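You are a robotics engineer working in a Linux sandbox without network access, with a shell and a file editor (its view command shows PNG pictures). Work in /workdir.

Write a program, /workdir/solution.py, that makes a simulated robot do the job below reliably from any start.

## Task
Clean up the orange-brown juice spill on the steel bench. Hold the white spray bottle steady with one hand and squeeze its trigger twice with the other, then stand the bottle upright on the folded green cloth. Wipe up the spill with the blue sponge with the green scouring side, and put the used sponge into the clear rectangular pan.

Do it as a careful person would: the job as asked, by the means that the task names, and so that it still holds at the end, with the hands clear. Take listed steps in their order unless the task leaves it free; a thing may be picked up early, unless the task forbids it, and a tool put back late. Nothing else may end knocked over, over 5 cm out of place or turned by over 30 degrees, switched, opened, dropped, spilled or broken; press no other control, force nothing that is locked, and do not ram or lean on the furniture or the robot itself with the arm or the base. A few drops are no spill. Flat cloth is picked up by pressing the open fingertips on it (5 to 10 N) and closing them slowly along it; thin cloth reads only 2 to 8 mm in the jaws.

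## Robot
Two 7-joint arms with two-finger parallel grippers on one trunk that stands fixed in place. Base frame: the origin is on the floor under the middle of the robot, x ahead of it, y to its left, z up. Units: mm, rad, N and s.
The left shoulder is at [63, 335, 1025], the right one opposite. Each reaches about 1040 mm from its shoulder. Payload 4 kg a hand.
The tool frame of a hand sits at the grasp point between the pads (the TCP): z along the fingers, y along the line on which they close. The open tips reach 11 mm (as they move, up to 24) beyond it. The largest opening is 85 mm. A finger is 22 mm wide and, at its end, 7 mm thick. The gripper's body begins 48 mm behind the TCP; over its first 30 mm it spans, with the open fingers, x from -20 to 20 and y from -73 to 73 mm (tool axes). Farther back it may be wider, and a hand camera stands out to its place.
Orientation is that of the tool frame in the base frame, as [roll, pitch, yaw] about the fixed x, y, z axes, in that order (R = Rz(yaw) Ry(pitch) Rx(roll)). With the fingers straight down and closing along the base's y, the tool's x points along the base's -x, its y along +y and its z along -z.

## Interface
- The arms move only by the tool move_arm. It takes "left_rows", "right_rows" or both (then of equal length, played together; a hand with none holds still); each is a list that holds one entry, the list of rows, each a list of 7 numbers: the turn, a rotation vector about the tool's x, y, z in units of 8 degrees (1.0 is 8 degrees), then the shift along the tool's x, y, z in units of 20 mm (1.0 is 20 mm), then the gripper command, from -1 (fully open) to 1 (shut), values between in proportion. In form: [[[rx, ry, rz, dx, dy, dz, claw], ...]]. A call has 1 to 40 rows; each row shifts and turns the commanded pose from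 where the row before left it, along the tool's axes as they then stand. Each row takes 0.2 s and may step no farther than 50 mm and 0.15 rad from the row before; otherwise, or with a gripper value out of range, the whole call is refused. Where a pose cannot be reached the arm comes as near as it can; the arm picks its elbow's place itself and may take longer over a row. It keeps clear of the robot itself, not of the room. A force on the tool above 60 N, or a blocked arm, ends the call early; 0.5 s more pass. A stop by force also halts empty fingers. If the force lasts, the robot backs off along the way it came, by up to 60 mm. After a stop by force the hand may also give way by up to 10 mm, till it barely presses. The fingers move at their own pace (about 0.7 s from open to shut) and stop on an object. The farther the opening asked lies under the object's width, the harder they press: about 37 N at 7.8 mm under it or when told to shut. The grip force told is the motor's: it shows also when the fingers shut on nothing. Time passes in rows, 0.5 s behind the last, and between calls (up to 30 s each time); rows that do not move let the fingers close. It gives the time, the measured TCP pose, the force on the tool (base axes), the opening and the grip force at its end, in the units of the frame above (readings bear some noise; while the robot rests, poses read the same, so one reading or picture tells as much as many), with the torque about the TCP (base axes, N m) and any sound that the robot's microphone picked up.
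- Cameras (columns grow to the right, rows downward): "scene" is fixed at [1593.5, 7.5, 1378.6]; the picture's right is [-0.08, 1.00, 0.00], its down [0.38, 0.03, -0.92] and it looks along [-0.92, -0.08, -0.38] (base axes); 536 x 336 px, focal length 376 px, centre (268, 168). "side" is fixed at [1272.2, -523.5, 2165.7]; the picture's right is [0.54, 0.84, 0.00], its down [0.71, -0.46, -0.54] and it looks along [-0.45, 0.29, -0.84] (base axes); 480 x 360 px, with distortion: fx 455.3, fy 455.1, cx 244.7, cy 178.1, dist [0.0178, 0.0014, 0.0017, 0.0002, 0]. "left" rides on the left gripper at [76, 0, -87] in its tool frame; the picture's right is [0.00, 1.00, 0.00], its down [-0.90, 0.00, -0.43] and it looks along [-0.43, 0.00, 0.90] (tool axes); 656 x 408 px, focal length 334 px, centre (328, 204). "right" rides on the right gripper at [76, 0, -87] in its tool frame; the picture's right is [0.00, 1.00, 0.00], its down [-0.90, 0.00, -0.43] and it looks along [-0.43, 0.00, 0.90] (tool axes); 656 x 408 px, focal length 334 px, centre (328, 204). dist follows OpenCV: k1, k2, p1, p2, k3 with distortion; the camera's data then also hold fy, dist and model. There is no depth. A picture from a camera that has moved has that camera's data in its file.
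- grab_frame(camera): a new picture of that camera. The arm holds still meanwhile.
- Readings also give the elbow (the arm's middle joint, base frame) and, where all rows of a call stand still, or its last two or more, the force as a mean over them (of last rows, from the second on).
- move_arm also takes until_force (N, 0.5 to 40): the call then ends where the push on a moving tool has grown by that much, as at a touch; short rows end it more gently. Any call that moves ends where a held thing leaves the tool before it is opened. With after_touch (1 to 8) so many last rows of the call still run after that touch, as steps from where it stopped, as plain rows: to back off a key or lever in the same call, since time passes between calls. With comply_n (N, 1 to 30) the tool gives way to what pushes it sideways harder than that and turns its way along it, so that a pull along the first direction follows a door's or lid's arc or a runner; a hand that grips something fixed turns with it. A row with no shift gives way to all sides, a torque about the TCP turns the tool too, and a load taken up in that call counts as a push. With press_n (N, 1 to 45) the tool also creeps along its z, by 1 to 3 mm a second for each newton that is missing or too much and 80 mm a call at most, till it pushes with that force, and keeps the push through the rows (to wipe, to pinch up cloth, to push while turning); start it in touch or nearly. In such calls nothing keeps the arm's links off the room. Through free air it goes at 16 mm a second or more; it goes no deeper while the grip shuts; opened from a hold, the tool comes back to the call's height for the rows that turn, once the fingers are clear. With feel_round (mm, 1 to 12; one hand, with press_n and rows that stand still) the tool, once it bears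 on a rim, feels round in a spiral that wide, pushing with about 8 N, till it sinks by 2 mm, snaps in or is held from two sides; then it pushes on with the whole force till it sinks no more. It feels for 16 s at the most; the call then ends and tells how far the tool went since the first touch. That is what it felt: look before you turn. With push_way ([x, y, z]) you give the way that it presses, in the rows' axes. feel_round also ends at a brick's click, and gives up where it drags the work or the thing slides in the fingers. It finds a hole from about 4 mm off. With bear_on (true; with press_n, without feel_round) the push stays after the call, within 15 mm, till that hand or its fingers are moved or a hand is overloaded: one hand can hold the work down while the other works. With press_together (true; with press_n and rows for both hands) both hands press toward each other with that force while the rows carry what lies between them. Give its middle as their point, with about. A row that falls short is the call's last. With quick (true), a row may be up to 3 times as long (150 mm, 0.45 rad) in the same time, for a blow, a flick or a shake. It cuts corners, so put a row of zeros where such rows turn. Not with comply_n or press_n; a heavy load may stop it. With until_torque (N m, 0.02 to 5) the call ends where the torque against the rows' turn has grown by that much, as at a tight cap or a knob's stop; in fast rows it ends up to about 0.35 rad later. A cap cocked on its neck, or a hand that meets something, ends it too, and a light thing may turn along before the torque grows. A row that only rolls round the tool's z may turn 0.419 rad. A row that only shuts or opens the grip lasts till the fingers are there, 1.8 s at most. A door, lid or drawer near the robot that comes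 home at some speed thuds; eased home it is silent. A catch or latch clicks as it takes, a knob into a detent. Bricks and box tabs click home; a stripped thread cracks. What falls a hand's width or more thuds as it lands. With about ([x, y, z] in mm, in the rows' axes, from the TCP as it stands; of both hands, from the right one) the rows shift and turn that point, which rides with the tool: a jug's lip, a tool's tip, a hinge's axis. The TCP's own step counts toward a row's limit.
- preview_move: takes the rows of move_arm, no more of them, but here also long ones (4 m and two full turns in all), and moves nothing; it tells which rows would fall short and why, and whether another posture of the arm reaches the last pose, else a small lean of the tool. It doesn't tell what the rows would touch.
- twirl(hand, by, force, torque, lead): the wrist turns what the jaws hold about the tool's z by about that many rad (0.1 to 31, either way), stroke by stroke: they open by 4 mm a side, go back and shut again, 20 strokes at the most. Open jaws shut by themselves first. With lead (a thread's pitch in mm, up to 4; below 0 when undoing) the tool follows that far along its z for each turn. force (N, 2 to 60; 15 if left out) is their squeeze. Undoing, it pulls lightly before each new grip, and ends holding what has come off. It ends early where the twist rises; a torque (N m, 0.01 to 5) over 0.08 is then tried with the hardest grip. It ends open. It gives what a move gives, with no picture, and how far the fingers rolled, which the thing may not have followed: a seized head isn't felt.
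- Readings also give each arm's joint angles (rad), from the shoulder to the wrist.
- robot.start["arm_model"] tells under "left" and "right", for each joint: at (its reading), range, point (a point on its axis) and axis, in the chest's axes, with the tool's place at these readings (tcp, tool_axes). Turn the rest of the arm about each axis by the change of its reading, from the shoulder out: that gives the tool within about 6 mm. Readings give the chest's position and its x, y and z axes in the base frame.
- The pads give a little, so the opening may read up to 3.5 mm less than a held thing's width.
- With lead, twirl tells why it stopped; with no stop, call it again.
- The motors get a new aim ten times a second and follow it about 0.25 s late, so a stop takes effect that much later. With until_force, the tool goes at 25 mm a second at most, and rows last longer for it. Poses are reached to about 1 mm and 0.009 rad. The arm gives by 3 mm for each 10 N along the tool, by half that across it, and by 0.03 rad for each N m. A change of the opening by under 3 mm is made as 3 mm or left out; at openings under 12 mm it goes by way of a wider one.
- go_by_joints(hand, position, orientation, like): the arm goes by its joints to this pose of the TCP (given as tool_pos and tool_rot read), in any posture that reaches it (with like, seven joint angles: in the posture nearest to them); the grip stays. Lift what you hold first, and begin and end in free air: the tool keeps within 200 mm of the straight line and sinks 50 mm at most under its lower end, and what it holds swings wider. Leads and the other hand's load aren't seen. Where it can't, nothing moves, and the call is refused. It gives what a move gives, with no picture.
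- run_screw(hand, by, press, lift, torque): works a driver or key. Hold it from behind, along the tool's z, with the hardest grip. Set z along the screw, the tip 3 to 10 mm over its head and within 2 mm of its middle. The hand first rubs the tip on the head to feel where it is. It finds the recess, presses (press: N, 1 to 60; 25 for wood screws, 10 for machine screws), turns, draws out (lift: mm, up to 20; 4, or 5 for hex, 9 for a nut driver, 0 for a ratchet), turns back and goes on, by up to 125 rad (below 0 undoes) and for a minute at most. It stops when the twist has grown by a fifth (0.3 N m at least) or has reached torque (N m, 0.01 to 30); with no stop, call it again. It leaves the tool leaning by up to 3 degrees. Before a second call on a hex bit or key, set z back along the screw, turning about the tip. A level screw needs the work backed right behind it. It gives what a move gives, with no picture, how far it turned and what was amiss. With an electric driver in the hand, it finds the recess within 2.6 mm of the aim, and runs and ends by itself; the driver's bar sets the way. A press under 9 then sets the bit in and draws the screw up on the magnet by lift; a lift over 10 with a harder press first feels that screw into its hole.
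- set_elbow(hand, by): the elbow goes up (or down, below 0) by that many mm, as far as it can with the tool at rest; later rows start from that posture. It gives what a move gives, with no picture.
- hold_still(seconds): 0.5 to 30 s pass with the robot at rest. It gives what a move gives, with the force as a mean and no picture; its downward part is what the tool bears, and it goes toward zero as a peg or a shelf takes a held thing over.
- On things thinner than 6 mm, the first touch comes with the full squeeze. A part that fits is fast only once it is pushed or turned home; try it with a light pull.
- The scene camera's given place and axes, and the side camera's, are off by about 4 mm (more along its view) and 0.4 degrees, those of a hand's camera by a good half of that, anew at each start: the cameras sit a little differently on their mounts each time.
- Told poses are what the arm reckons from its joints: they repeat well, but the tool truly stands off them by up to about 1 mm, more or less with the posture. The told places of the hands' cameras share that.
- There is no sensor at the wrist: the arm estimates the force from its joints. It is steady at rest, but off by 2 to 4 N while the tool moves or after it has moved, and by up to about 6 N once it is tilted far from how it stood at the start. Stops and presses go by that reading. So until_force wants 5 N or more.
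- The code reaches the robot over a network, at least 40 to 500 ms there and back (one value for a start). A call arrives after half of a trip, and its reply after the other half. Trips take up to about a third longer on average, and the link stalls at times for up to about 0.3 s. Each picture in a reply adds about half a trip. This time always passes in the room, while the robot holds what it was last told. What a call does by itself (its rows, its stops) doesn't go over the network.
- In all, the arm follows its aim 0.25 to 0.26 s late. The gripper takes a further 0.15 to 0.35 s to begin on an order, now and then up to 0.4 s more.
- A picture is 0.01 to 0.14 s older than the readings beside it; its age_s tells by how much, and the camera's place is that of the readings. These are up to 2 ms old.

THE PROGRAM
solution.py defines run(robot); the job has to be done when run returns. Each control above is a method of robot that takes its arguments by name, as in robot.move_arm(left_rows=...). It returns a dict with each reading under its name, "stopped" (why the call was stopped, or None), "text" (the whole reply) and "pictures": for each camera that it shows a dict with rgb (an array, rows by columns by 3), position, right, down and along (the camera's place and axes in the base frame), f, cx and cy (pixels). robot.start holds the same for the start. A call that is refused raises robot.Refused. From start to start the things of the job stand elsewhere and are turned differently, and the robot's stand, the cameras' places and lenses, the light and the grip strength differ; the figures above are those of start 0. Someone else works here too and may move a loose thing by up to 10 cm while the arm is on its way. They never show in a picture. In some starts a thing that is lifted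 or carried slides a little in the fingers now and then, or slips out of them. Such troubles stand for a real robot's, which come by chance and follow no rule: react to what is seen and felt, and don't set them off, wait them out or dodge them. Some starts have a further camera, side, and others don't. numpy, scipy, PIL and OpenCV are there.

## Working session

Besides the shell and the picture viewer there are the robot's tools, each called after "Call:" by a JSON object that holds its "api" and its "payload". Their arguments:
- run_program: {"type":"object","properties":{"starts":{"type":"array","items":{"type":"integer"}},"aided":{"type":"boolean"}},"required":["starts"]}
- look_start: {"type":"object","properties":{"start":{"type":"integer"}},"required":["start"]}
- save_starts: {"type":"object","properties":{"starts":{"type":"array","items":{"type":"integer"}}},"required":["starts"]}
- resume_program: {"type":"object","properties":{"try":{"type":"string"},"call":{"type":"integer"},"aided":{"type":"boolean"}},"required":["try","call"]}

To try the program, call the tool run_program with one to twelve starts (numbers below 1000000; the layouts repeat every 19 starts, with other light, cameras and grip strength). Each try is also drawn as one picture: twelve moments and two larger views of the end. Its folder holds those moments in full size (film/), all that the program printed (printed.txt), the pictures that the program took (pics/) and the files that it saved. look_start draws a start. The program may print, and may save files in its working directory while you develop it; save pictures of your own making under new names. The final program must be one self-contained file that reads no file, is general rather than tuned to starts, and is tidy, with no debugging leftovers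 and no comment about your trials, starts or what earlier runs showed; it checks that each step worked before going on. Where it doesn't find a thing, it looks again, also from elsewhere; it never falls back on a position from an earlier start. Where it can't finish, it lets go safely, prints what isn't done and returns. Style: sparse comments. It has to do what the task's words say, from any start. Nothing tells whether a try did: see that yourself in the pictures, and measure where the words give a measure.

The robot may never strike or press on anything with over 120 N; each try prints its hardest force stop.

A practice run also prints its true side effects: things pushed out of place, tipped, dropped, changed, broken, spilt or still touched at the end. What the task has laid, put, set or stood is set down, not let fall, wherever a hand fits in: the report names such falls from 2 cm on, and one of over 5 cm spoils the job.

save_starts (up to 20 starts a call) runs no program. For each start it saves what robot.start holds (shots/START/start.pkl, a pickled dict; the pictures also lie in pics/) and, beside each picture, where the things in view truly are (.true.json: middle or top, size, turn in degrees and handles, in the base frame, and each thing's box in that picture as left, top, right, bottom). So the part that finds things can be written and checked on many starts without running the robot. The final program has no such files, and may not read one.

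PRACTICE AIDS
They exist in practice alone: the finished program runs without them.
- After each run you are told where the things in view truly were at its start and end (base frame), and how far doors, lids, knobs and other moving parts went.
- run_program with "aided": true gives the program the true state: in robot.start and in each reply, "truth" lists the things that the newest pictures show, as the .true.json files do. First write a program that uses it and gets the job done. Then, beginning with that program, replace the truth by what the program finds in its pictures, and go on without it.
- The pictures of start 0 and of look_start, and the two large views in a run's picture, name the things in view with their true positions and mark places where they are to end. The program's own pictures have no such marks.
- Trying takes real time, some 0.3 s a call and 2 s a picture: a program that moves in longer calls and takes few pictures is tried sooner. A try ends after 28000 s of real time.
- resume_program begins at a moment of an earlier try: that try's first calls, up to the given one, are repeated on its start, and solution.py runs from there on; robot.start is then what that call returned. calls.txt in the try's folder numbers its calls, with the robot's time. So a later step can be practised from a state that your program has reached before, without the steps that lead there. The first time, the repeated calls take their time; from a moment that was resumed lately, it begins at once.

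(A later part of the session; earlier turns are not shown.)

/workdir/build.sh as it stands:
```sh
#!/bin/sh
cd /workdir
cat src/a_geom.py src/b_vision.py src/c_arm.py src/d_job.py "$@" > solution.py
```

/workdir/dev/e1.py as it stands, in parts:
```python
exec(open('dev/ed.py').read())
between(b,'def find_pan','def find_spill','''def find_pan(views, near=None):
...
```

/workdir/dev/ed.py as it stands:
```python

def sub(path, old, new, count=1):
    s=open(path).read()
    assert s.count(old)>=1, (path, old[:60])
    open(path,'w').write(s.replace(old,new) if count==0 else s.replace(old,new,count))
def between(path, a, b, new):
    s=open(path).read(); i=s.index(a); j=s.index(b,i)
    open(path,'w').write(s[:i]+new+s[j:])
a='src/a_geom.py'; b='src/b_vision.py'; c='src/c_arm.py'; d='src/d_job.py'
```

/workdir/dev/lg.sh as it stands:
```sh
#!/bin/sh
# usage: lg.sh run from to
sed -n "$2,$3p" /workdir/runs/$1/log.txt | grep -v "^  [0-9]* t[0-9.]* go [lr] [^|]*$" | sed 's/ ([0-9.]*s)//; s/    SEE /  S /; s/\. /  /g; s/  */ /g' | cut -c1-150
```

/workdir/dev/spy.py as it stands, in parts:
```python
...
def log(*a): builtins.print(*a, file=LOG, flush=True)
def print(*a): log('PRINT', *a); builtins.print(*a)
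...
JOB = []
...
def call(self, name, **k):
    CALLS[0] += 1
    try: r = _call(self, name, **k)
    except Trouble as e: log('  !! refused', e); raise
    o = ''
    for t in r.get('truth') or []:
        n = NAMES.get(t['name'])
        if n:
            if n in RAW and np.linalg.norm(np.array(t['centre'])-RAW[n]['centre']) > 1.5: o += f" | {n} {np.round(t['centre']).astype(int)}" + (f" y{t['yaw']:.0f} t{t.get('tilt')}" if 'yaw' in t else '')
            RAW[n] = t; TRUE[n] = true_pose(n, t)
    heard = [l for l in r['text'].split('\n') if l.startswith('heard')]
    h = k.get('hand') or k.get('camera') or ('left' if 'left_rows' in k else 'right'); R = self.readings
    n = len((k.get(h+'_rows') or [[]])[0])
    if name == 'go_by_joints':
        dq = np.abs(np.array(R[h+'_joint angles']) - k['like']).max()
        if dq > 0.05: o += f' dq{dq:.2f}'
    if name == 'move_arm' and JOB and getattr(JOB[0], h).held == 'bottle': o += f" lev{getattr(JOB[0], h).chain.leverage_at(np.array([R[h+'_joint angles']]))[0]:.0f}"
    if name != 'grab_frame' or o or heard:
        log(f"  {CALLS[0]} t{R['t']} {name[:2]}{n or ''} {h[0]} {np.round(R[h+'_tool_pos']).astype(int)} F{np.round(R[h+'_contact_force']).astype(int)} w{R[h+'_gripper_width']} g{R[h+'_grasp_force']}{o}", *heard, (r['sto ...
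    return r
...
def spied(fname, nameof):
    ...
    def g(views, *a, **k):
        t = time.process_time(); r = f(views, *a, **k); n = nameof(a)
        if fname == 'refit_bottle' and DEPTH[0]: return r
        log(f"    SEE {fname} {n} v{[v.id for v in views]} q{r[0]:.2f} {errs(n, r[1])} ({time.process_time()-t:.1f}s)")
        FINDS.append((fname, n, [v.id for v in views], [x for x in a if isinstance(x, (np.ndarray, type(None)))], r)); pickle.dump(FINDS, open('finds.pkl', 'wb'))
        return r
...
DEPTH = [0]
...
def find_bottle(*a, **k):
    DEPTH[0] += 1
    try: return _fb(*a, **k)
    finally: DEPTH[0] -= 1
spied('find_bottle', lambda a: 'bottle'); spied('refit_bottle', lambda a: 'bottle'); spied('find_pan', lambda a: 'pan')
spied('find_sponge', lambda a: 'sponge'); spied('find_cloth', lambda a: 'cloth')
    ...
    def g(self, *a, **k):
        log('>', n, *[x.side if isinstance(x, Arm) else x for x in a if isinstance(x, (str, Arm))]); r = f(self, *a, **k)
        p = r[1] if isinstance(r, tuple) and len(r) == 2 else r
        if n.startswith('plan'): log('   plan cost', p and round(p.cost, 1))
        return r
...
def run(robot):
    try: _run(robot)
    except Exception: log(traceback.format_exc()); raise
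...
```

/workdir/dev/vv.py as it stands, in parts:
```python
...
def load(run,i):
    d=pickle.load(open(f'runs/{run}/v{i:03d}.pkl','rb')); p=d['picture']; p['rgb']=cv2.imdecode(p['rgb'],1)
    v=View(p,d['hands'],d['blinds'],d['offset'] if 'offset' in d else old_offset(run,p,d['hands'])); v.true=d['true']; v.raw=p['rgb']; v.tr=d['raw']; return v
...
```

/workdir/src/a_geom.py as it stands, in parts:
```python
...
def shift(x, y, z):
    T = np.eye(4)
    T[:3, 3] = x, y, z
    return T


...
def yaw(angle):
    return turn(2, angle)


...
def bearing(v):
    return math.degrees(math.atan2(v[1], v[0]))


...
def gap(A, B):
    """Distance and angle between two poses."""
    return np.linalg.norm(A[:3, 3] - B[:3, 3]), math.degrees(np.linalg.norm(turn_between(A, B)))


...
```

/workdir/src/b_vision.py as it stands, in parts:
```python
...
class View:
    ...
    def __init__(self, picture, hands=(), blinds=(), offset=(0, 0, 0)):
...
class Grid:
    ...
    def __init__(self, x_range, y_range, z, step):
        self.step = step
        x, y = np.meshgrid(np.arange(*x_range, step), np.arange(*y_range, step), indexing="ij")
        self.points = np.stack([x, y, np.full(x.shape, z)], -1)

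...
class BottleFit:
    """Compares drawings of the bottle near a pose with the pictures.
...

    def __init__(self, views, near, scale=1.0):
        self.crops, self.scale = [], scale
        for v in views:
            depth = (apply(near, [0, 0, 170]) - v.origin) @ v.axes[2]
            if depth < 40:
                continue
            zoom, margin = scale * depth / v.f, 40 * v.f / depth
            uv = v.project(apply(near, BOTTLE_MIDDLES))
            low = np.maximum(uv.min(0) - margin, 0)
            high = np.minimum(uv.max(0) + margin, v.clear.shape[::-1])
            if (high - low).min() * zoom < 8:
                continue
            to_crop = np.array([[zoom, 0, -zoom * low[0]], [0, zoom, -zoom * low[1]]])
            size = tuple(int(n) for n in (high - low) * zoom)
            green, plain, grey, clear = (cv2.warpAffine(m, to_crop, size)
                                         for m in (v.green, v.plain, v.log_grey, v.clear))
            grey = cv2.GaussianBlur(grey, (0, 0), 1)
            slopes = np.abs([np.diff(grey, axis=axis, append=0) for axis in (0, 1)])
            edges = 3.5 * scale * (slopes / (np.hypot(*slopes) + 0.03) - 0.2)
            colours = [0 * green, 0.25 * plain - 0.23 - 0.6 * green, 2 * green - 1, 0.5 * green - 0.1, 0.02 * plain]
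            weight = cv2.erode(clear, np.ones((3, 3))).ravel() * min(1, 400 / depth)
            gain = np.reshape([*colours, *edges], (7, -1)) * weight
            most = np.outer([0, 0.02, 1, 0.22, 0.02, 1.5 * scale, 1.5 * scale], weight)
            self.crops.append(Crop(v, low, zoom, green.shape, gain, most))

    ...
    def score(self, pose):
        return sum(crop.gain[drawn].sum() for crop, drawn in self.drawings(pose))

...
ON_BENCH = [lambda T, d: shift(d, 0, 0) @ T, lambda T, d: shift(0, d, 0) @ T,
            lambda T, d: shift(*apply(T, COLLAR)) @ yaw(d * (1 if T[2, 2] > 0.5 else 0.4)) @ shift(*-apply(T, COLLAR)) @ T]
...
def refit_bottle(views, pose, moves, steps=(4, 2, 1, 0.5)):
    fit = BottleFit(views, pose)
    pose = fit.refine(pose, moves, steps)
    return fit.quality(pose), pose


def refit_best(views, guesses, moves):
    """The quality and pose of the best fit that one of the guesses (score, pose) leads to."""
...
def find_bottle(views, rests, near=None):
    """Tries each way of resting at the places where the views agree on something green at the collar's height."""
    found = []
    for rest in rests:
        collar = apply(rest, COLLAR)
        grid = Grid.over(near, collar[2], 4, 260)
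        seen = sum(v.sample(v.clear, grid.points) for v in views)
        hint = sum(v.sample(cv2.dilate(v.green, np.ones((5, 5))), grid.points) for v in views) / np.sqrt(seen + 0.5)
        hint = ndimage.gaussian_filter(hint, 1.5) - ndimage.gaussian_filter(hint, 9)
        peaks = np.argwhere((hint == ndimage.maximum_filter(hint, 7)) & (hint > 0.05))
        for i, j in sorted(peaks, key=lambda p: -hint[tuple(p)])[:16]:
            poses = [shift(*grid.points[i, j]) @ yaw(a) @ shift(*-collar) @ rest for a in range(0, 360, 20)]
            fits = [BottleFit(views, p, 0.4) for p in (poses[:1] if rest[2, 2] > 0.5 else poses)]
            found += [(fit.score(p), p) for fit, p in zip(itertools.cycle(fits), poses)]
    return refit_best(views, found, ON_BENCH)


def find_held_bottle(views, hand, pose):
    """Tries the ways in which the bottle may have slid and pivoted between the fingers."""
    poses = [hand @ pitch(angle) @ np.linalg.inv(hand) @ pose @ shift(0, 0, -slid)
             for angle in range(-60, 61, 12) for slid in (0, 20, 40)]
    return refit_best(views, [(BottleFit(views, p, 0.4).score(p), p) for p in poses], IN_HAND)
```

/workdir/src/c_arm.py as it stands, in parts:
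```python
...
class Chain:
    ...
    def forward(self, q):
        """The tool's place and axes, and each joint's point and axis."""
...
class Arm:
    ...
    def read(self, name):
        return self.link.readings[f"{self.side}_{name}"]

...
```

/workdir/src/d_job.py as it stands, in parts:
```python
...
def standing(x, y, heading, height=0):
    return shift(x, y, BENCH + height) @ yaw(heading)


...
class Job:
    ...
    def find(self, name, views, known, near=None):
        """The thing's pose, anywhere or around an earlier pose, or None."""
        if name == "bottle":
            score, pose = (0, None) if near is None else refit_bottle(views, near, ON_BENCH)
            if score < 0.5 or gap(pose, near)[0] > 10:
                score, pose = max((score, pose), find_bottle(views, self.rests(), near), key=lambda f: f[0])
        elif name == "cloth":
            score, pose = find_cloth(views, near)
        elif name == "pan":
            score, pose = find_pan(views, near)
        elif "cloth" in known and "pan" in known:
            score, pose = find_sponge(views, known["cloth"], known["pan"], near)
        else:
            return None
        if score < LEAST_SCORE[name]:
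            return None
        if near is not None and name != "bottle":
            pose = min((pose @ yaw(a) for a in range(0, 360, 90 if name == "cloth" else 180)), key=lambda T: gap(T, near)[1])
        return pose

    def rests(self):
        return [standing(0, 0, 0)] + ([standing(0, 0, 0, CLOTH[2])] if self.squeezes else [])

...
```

```bash
cd /workdir && cat > dev/t.py <<'E'
exec(open('dev/ed.py').read())
sub(b,"def __init__(self, views, near, scale=1.0):","def __init__(self, views, near, scale=1.0, reach=40):")
sub(b,"scale * depth / v.f, 40 * v.f / depth","scale * depth / v.f, reach * v.f / depth")
sub(b,'''            found += [(fit.score(p), p) for fit, p in zip(itertools.cycle(fits), poses)]
    return refit_best(views, found, ON_BENCH)
''','''            found += [(fit.score(p), p) for fit, p in zip(itertools.cycle(fits), poses)]
    return refit_best(views, found, ON_BENCH)


def find_shifted_bottle(views, near):
    """Tries the places and headings around an earlier pose; this needs no sight of the collar."""
    fit = BottleFit(views, near, 0.3, 150)
    poses = [shift(x, y, 0) @ near @ yaw(angle) for x, y in itertools.product(range(-112, 113, 14), repeat=2)
             for angle in range(-60, 61, 30) if math.hypot(x, y) < 115]
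    return refit_best(views, [(fit.score(p), p) for p in poses], ON_BENCH)
''')
sub('dev/spy.py',"if dq > 0.05: o += f' dq{dq:.2f}'","de = np.linalg.norm(getattr(JOB[0], h).chain.forward(np.array([k['like']]))[2][0, 3] - R[h+'_elbow'])\n        if dq > 0.15: o += f' dq{dq:.2f} elbow{de:.0f} ' + str(np.round(k['like'], 2).tolist()) + str(R[h+'_joint angles'])")
E
python dev/t.py; cat > dev/evm.py <<'E'
import sys
exec(open('dev/vv.py').read())
def one(run):
    out=[]; done=set(); rng=np.random.default_rng(len(run)+int(run.split('start')[1]))
    for f,n,ids,args,r in pickle.load(open(f'runs/{run}/finds.pkl','rb')):
        if n!='bottle' or len(ids)!=2 or tuple(ids) in done: continue
        done.add(tuple(ids)); V=[load(run,i) for i in ids]; U=V[-1].true['bottle']
        if U[2,3]>825: continue
        U=standing(*U[:2,3],bearing(U[:3,0]),20*(U[2,3]>810))
        a=rng.uniform(0,6.3); d=rng.uniform(30,100); near=shift(d*math.cos(a),d*math.sin(a),0)@U@yaw(rng.uniform(-40,40))
        t=time.process_time(); R=[refit_bottle(V,near,ON_BENCH),find_bottle(V,[standing(0,0,0,U[2,3]-800)],near),find_shifted_bottle(V,near)]; t=time.process_time()-t
        out.append((run,ids,[(q,*gap(T,U),gap(T,near)[0]) if T is not None else (0,999,0,999) for q,T in R],t))
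    return out
from multiprocessing import Pool
runs=[os.path.basename(os.path.dirname(p)) for g in sys.argv[1:] for p in sorted(glob.glob(f'runs/{g}*/finds.pkl'))]
with Pool(2) as p: R=sum(p.map(one,runs,1),[])
A=np.array([r[2] for r in R]); ok=(A[...,1]<12)&(A[...,2]<10); print(len(R),'ok',ok.sum(0),'t',np.mean([r[3] for r in R]))
best=A[...,0].argmax(1); B=A[np.arange(len(R)),best]; g=ok[np.arange(len(R)),best]
print('best ok',g.sum(),'true q',np.sort(B[g,0])[:6].round(2).tolist(),'false q',np.sort(A[...,0][~ok])[-8:].round(2).tolist())
k=A[:,0,3]<10; print('refit stays',k.sum(),np.sort(A[k,0,0])[-6:].round(2).tolist())
for r,x in zip(R,g):
    if not x: print(r[0],r[1],np.round(r[2],2).tolist())
E
time python dev/evm.py 019 017
```

```text
128 ok [ 28 118 128] t 1.2615792177578125
best ok 128 true q [0.38, 0.39, 0.4, 0.41, 0.43, 0.43] false q [0.26, 0.28, 0.35, 0.35, 0.38, 0.41, 0.43, 0.45]
refit stays 19 [-0.34, -0.31, -0.29, -0.25, -0.24, -0.16]
real	1m41.858s
user	3m7.782s
sys	0m0.596s
```

```bash
cd /workdir && cat > dev/t.py <<'E'
exec(open('dev/ed.py').read())
between(d,'''            score, pose = (0, None) if near is None else refit_bottle''','''        elif name == "cloth":''','''            score, pose = find_bottle(views, self.rests()) if near is None else refind_bottle(views, self.rests(), near)
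''')
between(b,"def find_shifted_bottle(","def find_held_bottle(",'''def refind_bottle(views, rests, near):
    """Tries an earlier pose, then all places and headings around it, as its collar may be hidden."""
    kept = refit_bottle(views, near, ON_BENCH)
    if kept[0] > 0.45 and gap(kept[1], near)[0] < 10:
        return kept
    fit = BottleFit(views, near, 0.3, 150)
    poses = [shift(x, y, 0) @ near @ yaw(angle) for x, y in itertools.product(range(-112, 113, 14), repeat=2)
             for angle in range(-60, 61, 30) if math.hypot(x, y) < 115]
    shifted = refit_best(views, [(fit.score(p), p) for p in poses], ON_BENCH)
    return max(kept, shifted, find_bottle(views, rests, near), key=lambda f: f[0])


''')
sub('dev/spy.py',"spied('find_bottle', lambda a: 'bottle');","""_rb = refind_bottle
def refind_bottle(*a, **k):
    DEPTH[0] += 1
    try: return _rb(*a, **k)
    finally: DEPTH[0] -= 1
spied('refind_bottle', lambda a: 'bottle'); spied('find_bottle', lambda a: 'bottle');""")
sub('dev/spy.py',"if fname == 'refit_bottle' and DEPTH[0]","if 'bottle' in fname and DEPTH[0]")
E
python dev/t.py; cat > dev/mover.py <<'E'

_sv = Job.survey
def sv(self):
    first = not self.seen
    _sv(self)
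    if first:
        rng = np.random.default_rng(int(abs(self.seen['pan'][1, 3]) * 10))
        for n in self.seen:
            for _ in range(100):
                a, r = rng.uniform(0, 6.3), rng.uniform(50, 100)
                T = shift(r * math.cos(a), r * math.sin(a), 0) @ self.seen[n] @ yaw(rng.uniform(-25, 25))
                if 600 < T[0, 3] < 830 and all(gap(T, U)[0] > 130 for m, U in self.seen.items() if m != n):
                    log('FAKE', n, (T - self.seen[n])[:2, 3]); self.seen[n] = T
                    break
Job.survey = sv
E
./build.sh dev/spy.py dev/mover.py
```

```text
(no output)
```

Call:
{"api": "run_program", "payload": {"starts": [19,20,21,22,26,32], "aided": true}}

```text
start 19: the program ran to its end; ended at 226 s after 116 calls; force stops 0; side effects: none; picture: runs/020_start19/film.png
truly, at the start (base frame, mm): spray bottle middle [619.0, 17.0, 935.0], turned 74.0 degrees; spray bottle trigger middle [609.0, -18.0, 1025.0], turned to -0.0 degrees (shut 0.0, open 20.0); folded cleaning cloth middle [713.0, 416.0, 810.0], turned -141.0 degrees; sponge middle [662.0, 171.0, 816.0]; returns pan middle [672.0, -497.0, 850.0], turned -33.0 degrees
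truly, at the end (base frame, mm): spray bottle middle [714.0, 410.0, 955.0], turned 134.0 degrees; spray bottle trigger middle [739.0, 384.0, 1045.0], turned to -0.0 degrees (shut 0.0, open 20.0); folded cleaning cloth middle [713.0, 416.0, 810.0], turned -141.0 degrees; sponge middle [674.0, -497.0, 820.0]; returns pan middle [672.0, -497.0, 850.0], turned -33.0 degrees
truly, parts that move: spray bottle trigger turns from 0 (shut) to 20 (open) degrees: -0 at the start, -0 to 20 on the way, -0 at the end; deli scale tare button slides from 0 (shut) to 2 (open) mm: -0 at the start, -0 to -0 on the way, -0 at the end; thermometer button slides from 0 (shut) to 3 (open) mm: -0 at the start, -0 to -0 on the way, -0 at the end; sealer switch turns from -22 (shut) to 22 (open) degrees: -22 at the start, -22 to -22 on the way, -22 at the end; printer switch turns from -22 (shut) to 22 (open) degrees: -22 at the start, -22 to -22 on the way, -22 at the end
The job is done.

start 20: the program ran to its end; ended at 211 s after 117 calls; force stops 0; side effects: none; picture: runs/020_start20/film.png
truly, at the start (base frame, mm): spray bottle middle [676.0, 152.0, 935.0], turned 92.0 degrees; spray bottle trigger middle [678.0, 116.0, 1025.0], turned to -0.0 degrees (shut 0.0, open 20.0); folded cleaning cloth middle [772.0, 398.0, 810.0], turned 176.0 degrees; sponge middle [659.0, -231.0, 816.0]; returns pan middle [749.0, -454.0, 850.0], turned -111.0 degrees
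truly, at the end (base frame, mm): spray bottle middle [778.0, 393.0, 955.0], turned 134.0 degrees; spray bottle trigger middle [804.0, 366.0, 1045.0], turned to -0.0 degrees (shut 0.0, open 20.0); folded cleaning cloth middle [772.0, 398.0, 810.0], turned 176.0 degrees; sponge middle [750.0, -452.0, 820.0]; returns pan middle [748.0, -453.0, 850.0], turned -111.0 degrees; thermometer button middle [985.0, -57.0, 819.0], slid to -0.0 (shut 0.0, open 3.0)
truly, parts that move: spray bottle trigger turns from 0 (shut) to 20 (open) degrees: -0 at the start, -0 to 20 on the way, -0 at the end; thermometer button slides from 0 (shut) to 3 (open) mm: -0 at the start, -0 to -0 on the way, -0 at the end; sealer switch turns from -22 (shut) to 22 (open) degrees: -22 at the start, -22 to -22 on the way, -22 at the end; deli scale tare button slides from 0 (shut) to 2 (open) mm: -0 at the start, -0 to -0 on the way, -0 at the end; print button slides from 0 (shut) to 3 (open) mm: -0 at the start, -0 to -0 on the way, -0 at the end; printer switch turns from -22 (shut) to 22 (open) degrees: -22 at the start, -22 to -22 on the way, -22 at the end
The job is done.

start 21: the program ran to its end; ended at 388 s after 201 calls; force stops 0; side effects: none; picture: runs/020_start21/film.png
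truly, at the start (base frame, mm): spray bottle middle [650.0, -54.0, 935.0], turned -115.0 degrees; spray bottle trigger middle [666.0, -21.0, 1025.0], turned to -0.0 degrees (shut 0.0, open 20.0); folded cleaning cloth middle [680.0, 477.0, 810.0], turned 105.0 degrees; sponge middle [834.0, -35.0, 816.0]; returns pan middle [763.0, -458.0, 850.0], turned -180.0 degrees
truly, at the end (base frame, mm): spray bottle middle [680.0, 474.0, 955.0], turned 135.0 degrees; spray bottle trigger middle [706.0, 448.0, 1045.0], turned to -0.0 degrees (shut 0.0, open 20.0); folded cleaning cloth middle [680.0, 477.0, 810.0], turned 105.0 degrees; sponge middle [764.0, -461.0, 820.0]; returns pan middle [763.0, -458.0, 850.0], turned -179.0 degrees; thermometer button middle [935.0, -57.0, 819.0], slid to -0.0 (shut 0.0, open 3.0); probe thermometer middle [935.0, -136.0, 809.0], turned -90.0 degrees
truly, parts that move: spray bottle trigger turns from 0 (shut) to 20 (open) degrees: -0 at the start, -0 to 20 on the way, -0 at the end; thermometer button slides from 0 (shut) to 3 (open) mm: -0 at the start, -0 to -0 on the way, -0 at the end; sealer switch turns from -22 (shut) to 22 (open) degrees: -22 at the start, -22 to -22 on the way, -22 at the end; printer switch turns from -22 (shut) to 22 (open) degrees: -22 at the start, -22 to -22 on the way, -22 at the end; print button slides from 0 (shut) to 3 (open) mm: -0 at the start, -0 to -0 on the way, -0 at the end; printer lid turns from 0 (shut) to 80 (open) degrees: -0 at the start, -0 to -0 on the way, -0 at the end; deli scale tare button slides from 0 (shut) to 2 (open) mm: -0 at the start, -0 to -0 on the way, -0 at the end
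Trouble: the bottle has slid in the hand.
Trouble: the bottle has slid in the hand.
The job is done.

start 22: the program ran to its end; ended at 433 s after 203 calls; force stops 0; side effects: none; picture: runs/020_start22/film.png
truly, at the start (base frame, mm): spray bottle middle [650.0, 229.0, 935.0], turned -175.0 degrees; spray bottle trigger middle [686.0, 233.0, 1025.0], turned to -0.0 degrees (shut 0.0, open 20.0); folded cleaning cloth middle [671.0, 434.0, 810.0], turned -165.0 degrees; sponge middle [704.0, 71.0, 816.0]; returns pan middle [749.0, -336.0, 850.0], turned -88.0 degrees
truly, at the end (base frame, mm): spray bottle middle [675.0, 428.0, 955.0], turned 134.0 degrees; spray bottle trigger middle [700.0, 401.0, 1045.0], turned to -0.0 degrees (shut 0.0, open 20.0); folded cleaning cloth middle [671.0, 434.0, 810.0], turned -165.0 degrees; sponge middle [750.0, -341.0, 820.0]; returns pan middle [749.0, -336.0, 850.0], turned -88.0 degrees; thermometer button middle [935.0, 43.0, 819.0], slid to -0.0 (shut 0.0, open 3.0); probe thermometer middle [935.0, -36.0, 809.0], turned -90.0 degrees
truly, parts that move: spray bottle trigger turns from 0 (shut) to 20 (open) degrees: -0 at the start, -0 to 20 on the way, -0 at the end; thermometer button slides from 0 (shut) to 3 (open) mm: -0 at the start, -0 to -0 on the way, -0 at the end; sealer switch turns from -22 (shut) to 22 (open) degrees: -22 at the start, -22 to -22 on the way, -22 at the end; printer switch turns from -22 (shut) to 22 (open) degrees: -22 at the start, -22 to -22 on the way, -22 at the end; print button slides from 0 (shut) to 3 (open) mm: -0 at the start, -0 to -0 on the way, -0 at the end; deli scale tare button slides from 0 (shut) to 2 (open) mm: -0 at the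 start, -0 to -0 on the way, -0 at the end
Taking it again: the bottle has slid in the hand.
Trouble: the bottle is out of reach.
Taking it again: the bottle is not in the hand.
Taking it again: the bottle has slid in the hand.
The job is done.

start 26: the program ran to its end; ended at 248 s after 131 calls; force stops 0; side effects: none; picture: runs/020_start26/film.png
truly, at the start (base frame, mm): spray bottle middle [669.0, 152.0, 935.0], turned 75.0 degrees; spray bottle trigger middle [660.0, 116.0, 1025.0], turned to -0.0 degrees (shut 0.0, open 20.0); folded cleaning cloth middle [723.0, 428.0, 810.0], turned -139.0 degrees; sponge middle [788.0, -56.0, 816.0]; returns pan middle [694.0, -447.0, 850.0], turned 177.0 degrees
truly, at the end (base frame, mm): spray bottle middle [726.0, 425.0, 955.0], turned 135.0 degrees; spray bottle trigger middle [752.0, 399.0, 1045.0], turned to -0.0 degrees (shut 0.0, open 20.0); folded cleaning cloth middle [723.0, 428.0, 810.0], turned -139.0 degrees; sponge middle [696.0, -451.0, 820.0]; returns pan middle [694.0, -447.0, 850.0], turned 177.0 degrees
truly, parts that move: spray bottle trigger turns from 0 (shut) to 20 (open) degrees: -0 at the start, -0 to 20 on the way, -0 at the end; thermometer button slides from 0 (shut) to 3 (open) mm: -0 at the start, -0 to -0 on the way, -0 at the end; printer switch turns from -22 (shut) to 22 (open) degrees: -22 at the start, -22 to -22 on the way, -22 at the end; sealer switch turns from -22 (shut) to 22 (open) degrees: -22 at the start, -22 to -22 on the way, -22 at the end; print button slides from 0 (shut) to 3 (open) mm: -0 at the start, -0 to -0 on the way, -0 at the end; deli scale tare button slides from 0 (shut) to 2 (open) mm: -0 at the start, -0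 to -0 on the way, -0 at the end
The job is done.

start 32: the program ran to its end; ended at 243 s after 134 calls; force stops 0; side effects: none; picture: runs/020_start32/film.png
truly, at the start (base frame, mm): spray bottle middle [683.0, 76.0, 935.0], turned 161.0 degrees; spray bottle trigger middle [718.0, 64.0, 1025.0], turned to -0.0 degrees (shut 0.0, open 20.0); folded cleaning cloth middle [712.0, 431.0, 810.0], turned -9.0 degrees; sponge middle [626.0, -132.0, 816.0]; returns pan middle [663.0, -397.0, 850.0], turned 25.0 degrees
truly, at the end (base frame, mm): spray bottle middle [715.0, 425.0, 955.0], turned 137.0 degrees; spray bottle trigger middle [742.0, 400.0, 1045.0], turned to -0.0 degrees (shut 0.0, open 20.0); folded cleaning cloth middle [712.0, 431.0, 810.0], turned -9.0 degrees; sponge middle [664.0, -422.0, 820.0]; returns pan middle [661.0, -421.0, 850.0], turned 21.0 degrees
truly, parts that move: spray bottle trigger turns from 0 (shut) to 20 (open) degrees: -0 at the start, -0 to 20 on the way, -0 at the end; thermometer button slides from 0 (shut) to 3 (open) mm: -0 at the start, -0 to -0 on the way, -0 at the end; sealer switch turns from -22 (shut) to 22 (open) degrees: -22 at the start, -22 to -22 on the way, -22 at the end; printer switch turns from -22 (shut) to 22 (open) degrees: -22 at the start, -22 to -22 on the way, -22 at the end; deli scale tare button slides from 0 (shut) to 2 (open) mm: -0 at the start, -0 to -0 on the way, -0 at the end; print button slides from 0 (shut) to 3 (open) mm: -0 at the start, -0 to -0 on the way, -0 at the end
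Taking it again: the bottle has slid in the hand.
The job is done.
```

```bash
cd /workdir; grep -n "PRINT" runs/020_start21/log.txt runs/020_start22/log.txt; n=$(grep -n "PRINT Trouble" runs/020_start21/log.txt | head -1 | cut -d: -f1); dev/lg.sh 020_start21 $((n-14)) $((n+22)); echo ...; n=$(grep -n "PRINT Trouble" runs/020_start21/log.txt | tail -1 | cut -d: -f1); dev/lg.sh 020_start21 $((n-8)) $((n+16))
```

```text
runs/020_start21/log.txt:74:PRINT Trouble: the bottle has slid in the hand.
runs/020_start21/log.txt:113:PRINT Trouble: the bottle has slid in the hand.
runs/020_start21/log.txt:255:PRINT The job is done.
runs/020_start22/log.txt:46:PRINT Taking it again: the bottle has slid in the hand.
runs/020_start22/log.txt:56:PRINT Trouble: the bottle is out of reach.
runs/020_start22/log.txt:92:PRINT Taking it again: the bottle is not in the hand.
runs/020_start22/log.txt:132:PRINT Taking it again: the bottle has slid in the hand.
runs/020_start22/log.txt:260:PRINT The job is done.
 S refind_bottle bottle v[12, 13] q0.49 at [681.6 99.1 800 ] 47 err 1.9 1.0
 S refit_bottle bottle v[10, 11, 12, 13] q0.53 at [680.1 99.6 800 ] 45 err 1.6 -1.0
 43 t96.0 mo9 l [602 23 923] F[ 2 2 -1] w85.1 g0.2 
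 S refind_bottle bottle v[14, 15] q0.55 at [681.1 99.6 800 ] 49 err 1.3 3.0
 S refit_bottle bottle v[10, 11, 12, 13, 14, 15] q0.53 at [680.1 99.6 800 ] 45 err 1.6 -1.0
 46 t98.6 mo7 l [671 91 901] F[ 1 2 -1] w85.1 g0.1 
 47 t100.5 mo1 l [671 91 901] F[1 0 0] w55.9 g38.8 
 48 t101.6 mo3 l [670 91 950] F[ 2 1 -8] w55.9 g38.9 | bottle [682 103 984] y-134 t0 lev1550 
> spray
 49 t109.6 mo40 l [699 230 961] F[ 2 -2 1] w37.7 g25.8 | bottle [697 249 935] y96 t0 lev1612 row 37 (left hand): the held thing left the tool
PRINT Trouble: the bottle has slid in the hand.
> free_hands
 50 t110.6 mo2 r [ 470 -379 1200] F[-1 1 0] w85.1 g0.0 
 S refit_bottle bottle v[16] q0.13 at [695.8 273.8 812.2] -85 err 23.4 -1.1
 S refit_bottle bottle v[16] q0.63 at [697.1 258.6 799.7] -85 err 8.1 -1.1
> let_go left
 52 t112.7 mo1 l [699 229 960] F[ 1 -2 2] w85.1 g0.1 lev1614 
 53 t115.3 mo10 l [ 692 301 1076] F[3 0 0] w85.1 g0.1 
> survey
 59 t131.1 mo1 l [ 650 280 1200] F[0 1 1] w0.0 g31.8 
 60 t134.9 mo15 r [ 650 -279 1200] F[0 2 1] w85.1 g0.0 
 61 t136.7 mo1 r [ 649 -279 1200] F[0 2 1] w0.0 g30.9 
 64 t140.4 mo12 l [ 469 380 1200] F[2 0 1] w0.0 g31.4 
 65 t143.7 mo12 r [ 471 -380 1200] F[-1 1 2] w0.0 g30.9 
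 S find_bottle bottle v[17, 18, 19, 20] q0.59 at [698 251.5 800 ] -84 err 1.0 0.0
 S find_cloth cloth v[17, 18, 19, 20] q0.77 at [680 475 800.] 16 err 2.0 1.5
 S find_pan pan v[17, 18, 19, 20] q0.31 at [ 761 -458 800.] 0 err 2.0 0.0
 S find_sponge sponge v[17, 18, 19, 20] q0.84 at [834 -36 800.] 108 err 1.0 -0.8
...
 73 t158.1 mo6 l [688 339 919] F[ 2 -1 1] w85.1 g0.1 
 S refind_bottle bottle v[23, 24] q0.57 at [697 250.5 800 ] -86 err 0.8 -1.5
 S refit_bottle bottle v[17, 18, 19, 20, 21, 22, 23, 24] q0.58 at [697.5 251.5 800 ] -84 err 1.1 0.0
 76 t160.5 mo6 l [696 264 900] F[4 0 1] w85.1 g0.1 
 77 t162.4 mo1 l [696 264 900] F[ 4 -1 1] w55.9 g38.3 
 78 t163.5 mo3 l [696 263 950] F[ 2 -1 -7] w55.9 g38.6 | bottle [698 247 984] y95 t0 lev1474 
> spray
 79 t165.8 mo14 l [701 210 964] F[3 1 2] w35.5 g10.2 | bottle [699 227 935] y92 t1 lev1488 row 9 (left hand): the held thing left the tool
PRINT Trouble: the bottle has slid in the hand.
> free_hands
 80 t166.5 mo1 r [ 470 -379 1201] F[0 0 2] w0.0 g30.7 
 S refit_bottle bottle v[25] q-0.11 at [692.4 303.3 856.6] -85 err 72.8 2.6
 S refit_bottle bottle v[25] q0.60 at [697.9 233.5 797.9] -85 err 2.8 2.7
> let_go left
 82 t168.6 mo1 l [700 210 964] F[0 0 1] w85.1 g0.0 lev1485 
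 83 t171.2 mo10 l [ 695 273 1094] F[ 0 -1 0] w85.1 g0.0 | bottle [698 230 935] y92 t0 
> survey
 84 t174.8 mo15 l [ 650 280 1200] F[1 0 2] w85.1 g0.1 
 85 t176.6 mo1 l [ 650 280 1200] F[1 0 2] w0.0 g31.2 
 86 t180.3 mo15 r [ 650 -279 1200] F[-1 0 0] w0.0 g30.8 
 89 t184.1 mo12 l [ 471 381 1201] F[ 3 -1 1] w0.0 g31.6 
 90 t187.8 mo12 r [ 470 -380 1200] F[0 1 2] w0.0 g31.1 
 S find_bottle bottle v[26, 27, 28, 29] q0.58 at [697.5 233 800 ] -87 err 1.6 1.0
 S find_cloth cloth v[26, 27, 28, 29] q0.77 at [680 474 800.] 16 err 3.0 1.5
 S find_pan pan v[26, 27, 28, 29] q0.31 at [ 761 -457 800.] 0 err 2.2 0.0
```

```bash
cd /workdir && grep FAKE runs/020_start32/log.txt; grep -n "| pan" runs/020_start32/log.txt | cut -c1-170; grep -h "dq" runs/020*/log.txt | cut -c1-220
```

```text
FAKE bottle [12.4 72. ]
FAKE cloth [-73.2  31.7]
FAKE pan [-41.3 -64.2]
FAKE sponge [-12.8 -54.8]
135:  108 t196.4 mo14 r [ 713 -228  844] F[ 2 -1 -1] w49.2 g4.3 | sponge [ 714 -226  820] | pan [ 662 -400  850] y26 t0 row 13 (right hand): TOUCH
136:  109 t205.0 mo40 r [ 741 -220  825] F[ 4 -1  6] w49.6 g5.6 | sponge [ 743 -219  815] | pan [ 661 -421  850] y21 t0 
  166 t319.2 go r [ 520 -546 1283] F[-2 -1  3] w84.7 g0.0 dq1.27 elbow229 [-1.71, 1.29, -2.12, 1.61, 0.48, 0.75, 0.48][-1.878, 0.759, -1.456, 1.602, -0.792, 0.916, 1.485] 
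```

```bash
cd /workdir && ls runs/020_start21 | grep -v "^v[0-9]" ; sed -n 47,52p runs/020_start21/calls.txt | cut -c1-330; dev/lg.sh 020_start21 136 162; cat dev/slips.py; grep -n "left the tool\|PRINT Tak" runs/01[3-9]*/log.txt runs/02*/log.txt | sed 's/runs.//; s/.log.txt//; s/  */ /g' | cut -c1-190
```

```text
calls.txt
film
film.png
finds.pkl
log.txt
pics
printed.txt
solution.py
spill.pkl
47 100.5 s move_arm
48 101.6 s move_arm
49 109.6 s move_arm
50 110.6 s move_arm
51 110.7 s grab_frame
52 112.7 s move_arm
 S refind_bottle bottle v[30, 31] q0.59 at [697.5 234 800 ] -86 err 2.5 2.0
 S refit_bottle bottle v[26, 27, 28, 29, 30, 31] q0.60 at [698 233.5 800 ] -88 err 2.0 -0.0
 100 t205.7 mo6 l [695 322 918] F[ 3 -2 0] w84.7 g0.0 
 S refind_bottle bottle v[32, 33] q0.56 at [697 231.5 800 ] -89 err 0.9 -1.0
 S refit_bottle bottle v[26, 27, 28, 29, 30, 31, 32, 33] q0.58 at [698 234 800.] -88 err 2.5 0.5
 103 t208.1 mo6 l [698 246 902] F[ 2 -1 2] w84.7 g0.1 
 104 t209.9 mo1 l [697 246 902] F[ 1 -1 1] w55.9 g38.4 
 105 t211.4 mo3 l [698 246 951] F[ 3 -1 -7] w55.9 g38.9 | bottle [699 230 984] y92 t0 lev1519 
> spray
 106 t215.0 mo14 l [704 172 969] F[-1 0 -6] w55.9 g38.3 | bottle [707 137 982] y95 t45 lev1552 
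 107 t216.6 mo1 r [ 470 -380 1200] F[1 1 1] w84.7 g0.0 
 !! refused go_by_joints was refused: it found no way there; nothing moved
 !! refused go_by_joints was refused: it found no way there; nothing moved
 S refit_bottle bottle v[34] q0.79 at [699.1 233.6 886.2] -85 err 1.6 0.0
 117 t233.9 mo4 r [ 622 76 1023] F[-2 0 3] w84.7 g0.0 
 S refit_bottle bottle v[35] q0.80 at [699.4 232.6 886 ] -85 err 0.9 -0.1
 119 t236.2 mo7 r [ 712 85 1023] F[-3 -1 4] w84.7 g0.0 
> squeeze
import re,sys,glob
for p in sorted(sum([glob.glob(f'runs/{g}*/log.txt') for g in sys.argv[1:]],[])):
    L=open(p).read().split('\n'); z=[]; lost=0; tilts=[]
    for i,l in enumerate(L):
        if l.startswith('> set_down'):
            m=re.search(r'\[\s*(-?\d+)\s+(-?\d+)\s+(-?\d+)\]',L[i+1])
            if m: z.append(int(m[3]))
        m=re.search(r'bottle \[[^]]*\] y-?\d+ t(\d+)',l)
        if m and int(m[1])>2: tilts.append(int(m[1]))
        lost+='not in the hand' in l
    print(p.split('/')[1],'lost',lost,'z',' '.join(map(str,z)),'tilts',tilts)
017_start3:64: 47 t118.3 mo3 l [635 220 952] F[ 1 -4 2] w45.3 g17.3 | bottle [651 229 935] y-153 t0 lev1274 row 3 (left hand): the held thing left the tool
017_start3:65:PRINT Taking it again: the bottle has slid in the hand.
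017_start3:163: 131 t292.3 mo11 r [ 668 -346 1038] F[2 2 0] w34.1 g0.1 | sponge [ 739 -354 860] row 4 (right hand): the held thing left the tool
017_start3:164:PRINT Trouble: the right hand did not arrive: stopped in row 4 (right hand): the held thing left the tool; the commanded pose is now the measured one.
017_start8:141: 117 t282.5 mo9 r [ 500 -388 1163] F[-1 0 -1] w34.8 g0.0 | sponge [ 507 -400 1123] row 8 (right hand): the held thing left the tool
017_start8:142:PRINT Trouble: the right hand did not arrive: stopped in row 8 (right hand): the held thing left the tool; the commanded pose is now the measured one.
017_start8:152: 127 t308.9 mo12 r [ 567 -326 1200] F[-1 2 -1] w0.0 g27.2 | sponge [ 772 -223 860] heard: thud, thud row 6 (right hand): the held thing left the tool
017_start8:153:PRINT Trouble: the right hand did not arrive: stopped in row 6 (right hand): the held thing left the tool; the commanded pose is now the measured one.
017_start9:148: 123 t254.5 mo1 r [ 650 -280 1199] F[1 0 0] w0.0 g29.0 | sponge [ 773 -220 872] heard: thud row 1 (right hand): the held thing left the tool
019_start14:32: 26 t58.3 mo1 l [682 71 951] F[-1 3 3] w46.0 g42.5 | bottle [688 60 935] y127 t1 lev1383 row 1 (left hand): the held thing left the tool
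019_start14:33:PRINT Taking it again: the bottle has slid in the hand.
020_start21:73: 49 t109.6 mo40 l [699 230 961] F[ 2 -2 1] w37.7 g25.8 | bottle [697 249 935] y96 t0 lev1612 row 37 (left hand): the held thing left the tool
020_start21:112: 79 t165.8 mo14 l [701 210 964] F[3 1 2] w35.5 g10.2 | bottle [699 227 935] y92 t1 lev1488 row 9 (left hand): the held thing left the tool
020_start22:45: 30 t68.4 mo3 l [636 226 945] F[ 2 -2 -4] w48.7 g10.4 lev1140 row 3 (left hand): the held thing left the tool
020_start22:46:PRINT Taking it again: the bottle has slid in the hand.
020_start22:91: 63 t140.4 mo3 r [639 223 953] F[-2 1 1] w45.6 g1.1 | bottle [649 223 935] y-178 t0 lev1733 row 3 (right hand): the held thing left the tool
020_start22:92:PRINT Taking it again: the bottle is not in the hand.
020_start22:131: 94 t208.4 mo3 r [637 220 954] F[-3 1 0] w43.2 g35.4 | bottle [647 220 935] y-178 t0 lev1727 row 3 (right hand): the held thing left the tool
020_start22:132:PRINT Taking it again: the bottle has slid in the hand.
020_start32:45: 32 t70.7 mo1 l [670 84 950] F[-3 -3 -3] w45.9 g23.5 | bottle [686 78 935] y162 t0 lev1307 row 1 (left hand): the held thing left the tool
020_start32:46:PRINT Taking it again: the bottle has slid in the hand.
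```

```bash
cd /workdir && grep FAKE runs/020_start22/log.txt; dev/lg.sh 020_start22 18 60; dev/lg.sh 020_start22 66 76
```

```text
FAKE bottle [88.2  1. ]
FAKE cloth [ 51.1 -63.1]
FAKE pan [-26.6 -64.5]
FAKE sponge [ 58.8 -49.4]
> plan_spraying
 plan cost 2.9
> take left bottle
 13 t39.8 mo1 l [ 470 380 1200] F[ 2 -3 -2] w84.7 g0.1 
 S refind_bottle bottle v[4, 5] q0.57 at [649.7 228.5 800 ] 6 err 1.3 1.5
 S refit_bottle bottle v[0, 1, 2, 3, 4, 5] q-0.40 at [754.7 230 800 ] -5 err 106.2 -10.0
 19 t53.0 mo1 l [ 595 184 1053] F[ 2 -3 -1] w84.7 g0.1 
> plan_spraying
 plan cost None
> plan_turning
 plan cost 5.5
 20 t55.7 mo2 r [ 470 -380 1200] F[-2 0 3] w0.0 g26.2 
> take left bottle
 21 t56.7 mo1 l [ 595 184 1052] F[ 2 -2 -1] w84.7 g0.0 
 S refind_bottle bottle v[6, 7] q0.56 at [649.7 228.5 800 ] 4 err 1.3 -0.5
 S refit_bottle bottle v[4, 5, 6, 7] q0.56 at [649.7 228.5 800 ] 4 err 1.3 -0.5
 25 t61.6 mo6 l [564 222 926] F[ 2 -3 -2] w84.7 g0.0 
 S refind_bottle bottle v[8, 9] q0.60 at [650.2 228 800 ] 4 err 1.9 -0.5
 S refit_bottle bottle v[4, 5, 6, 7, 8, 9] q0.57 at [649.7 228.5 800 ] 5 err 1.3 0.5
 28 t64.8 mo6 l [636 227 895] F[ 1 -3 -2] w84.7 g0.0 
 29 t66.8 mo1 l [636 227 895] F[ 1 -4 -2] w56.4 g36.0 
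 30 t68.4 mo3 l [636 226 945] F[ 2 -2 -4] w48.7 g10.4 lev1140 row 3 (left hand): the held thing left the tool
PRINT Taking it again: the bottle has slid in the hand.
 31 t69.8 mo13 l [635 226 944] F[ 0 -3 -2] w48.7 g34.6 lev1143 row 3 (left hand): TOUCH
 32 t71.8 mo1 l [636 226 945] F[ 1 -2 -2] w85.2 g0.2 
 33 t74.6 mo10 l [ 564 219 1011] F[ 5 -4 -3] w85.2 g0.1 
 S refind_bottle bottle v[10, 11] q0.58 at [650.7 227 800 ] 3 err 2.5 1.5
 S refit_bottle bottle v[10, 11] q0.58 at [650.7 227 800 ] 3 err 2.5 1.5
> plan_spraying
 plan cost None
> plan_turning
 plan cost None
PRINT Trouble: the bottle is out of reach.
> free_hands
 36 t77.3 mo1 l [ 565 219 1010] F[ 5 -4 -3] w85.2 g0.1 
 37 t80.3 mo11 l [ 464 208 1124] F[ 4 -2 -3] w85.2 g0.0 
> survey
 45 t99.5 mo12 l [ 470 381 1200] F[ 2 -2 0] w0.0 g29.0 
 46 t103.8 mo12 r [ 471 -380 1200] F[-2 1 4] w0.0 g26.2 
 S find_bottle bottle v[12, 13, 14, 15] q0.53 at [650 225 800.] 2 err 1.8 0.0
 S find_cloth cloth v[12, 13, 14, 15] q0.75 at [676 431 800.] 16 err 5.8 1.5
 S find_pan pan v[12, 13, 14, 15] q0.29 at [ 750 -338 800.] 92 err 2.2 -0.5
 S find_sponge sponge v[12, 13, 14, 15] q0.82 at [706 68 800.] 158 err 3.6 0.6
> plan_spraying
 plan cost None
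> plan_turning
 plan cost 3.3
 49 t113.3 mo5 l [ 470 380 1200] F[ 2 -2 -1] w0.0 g28.5 
```

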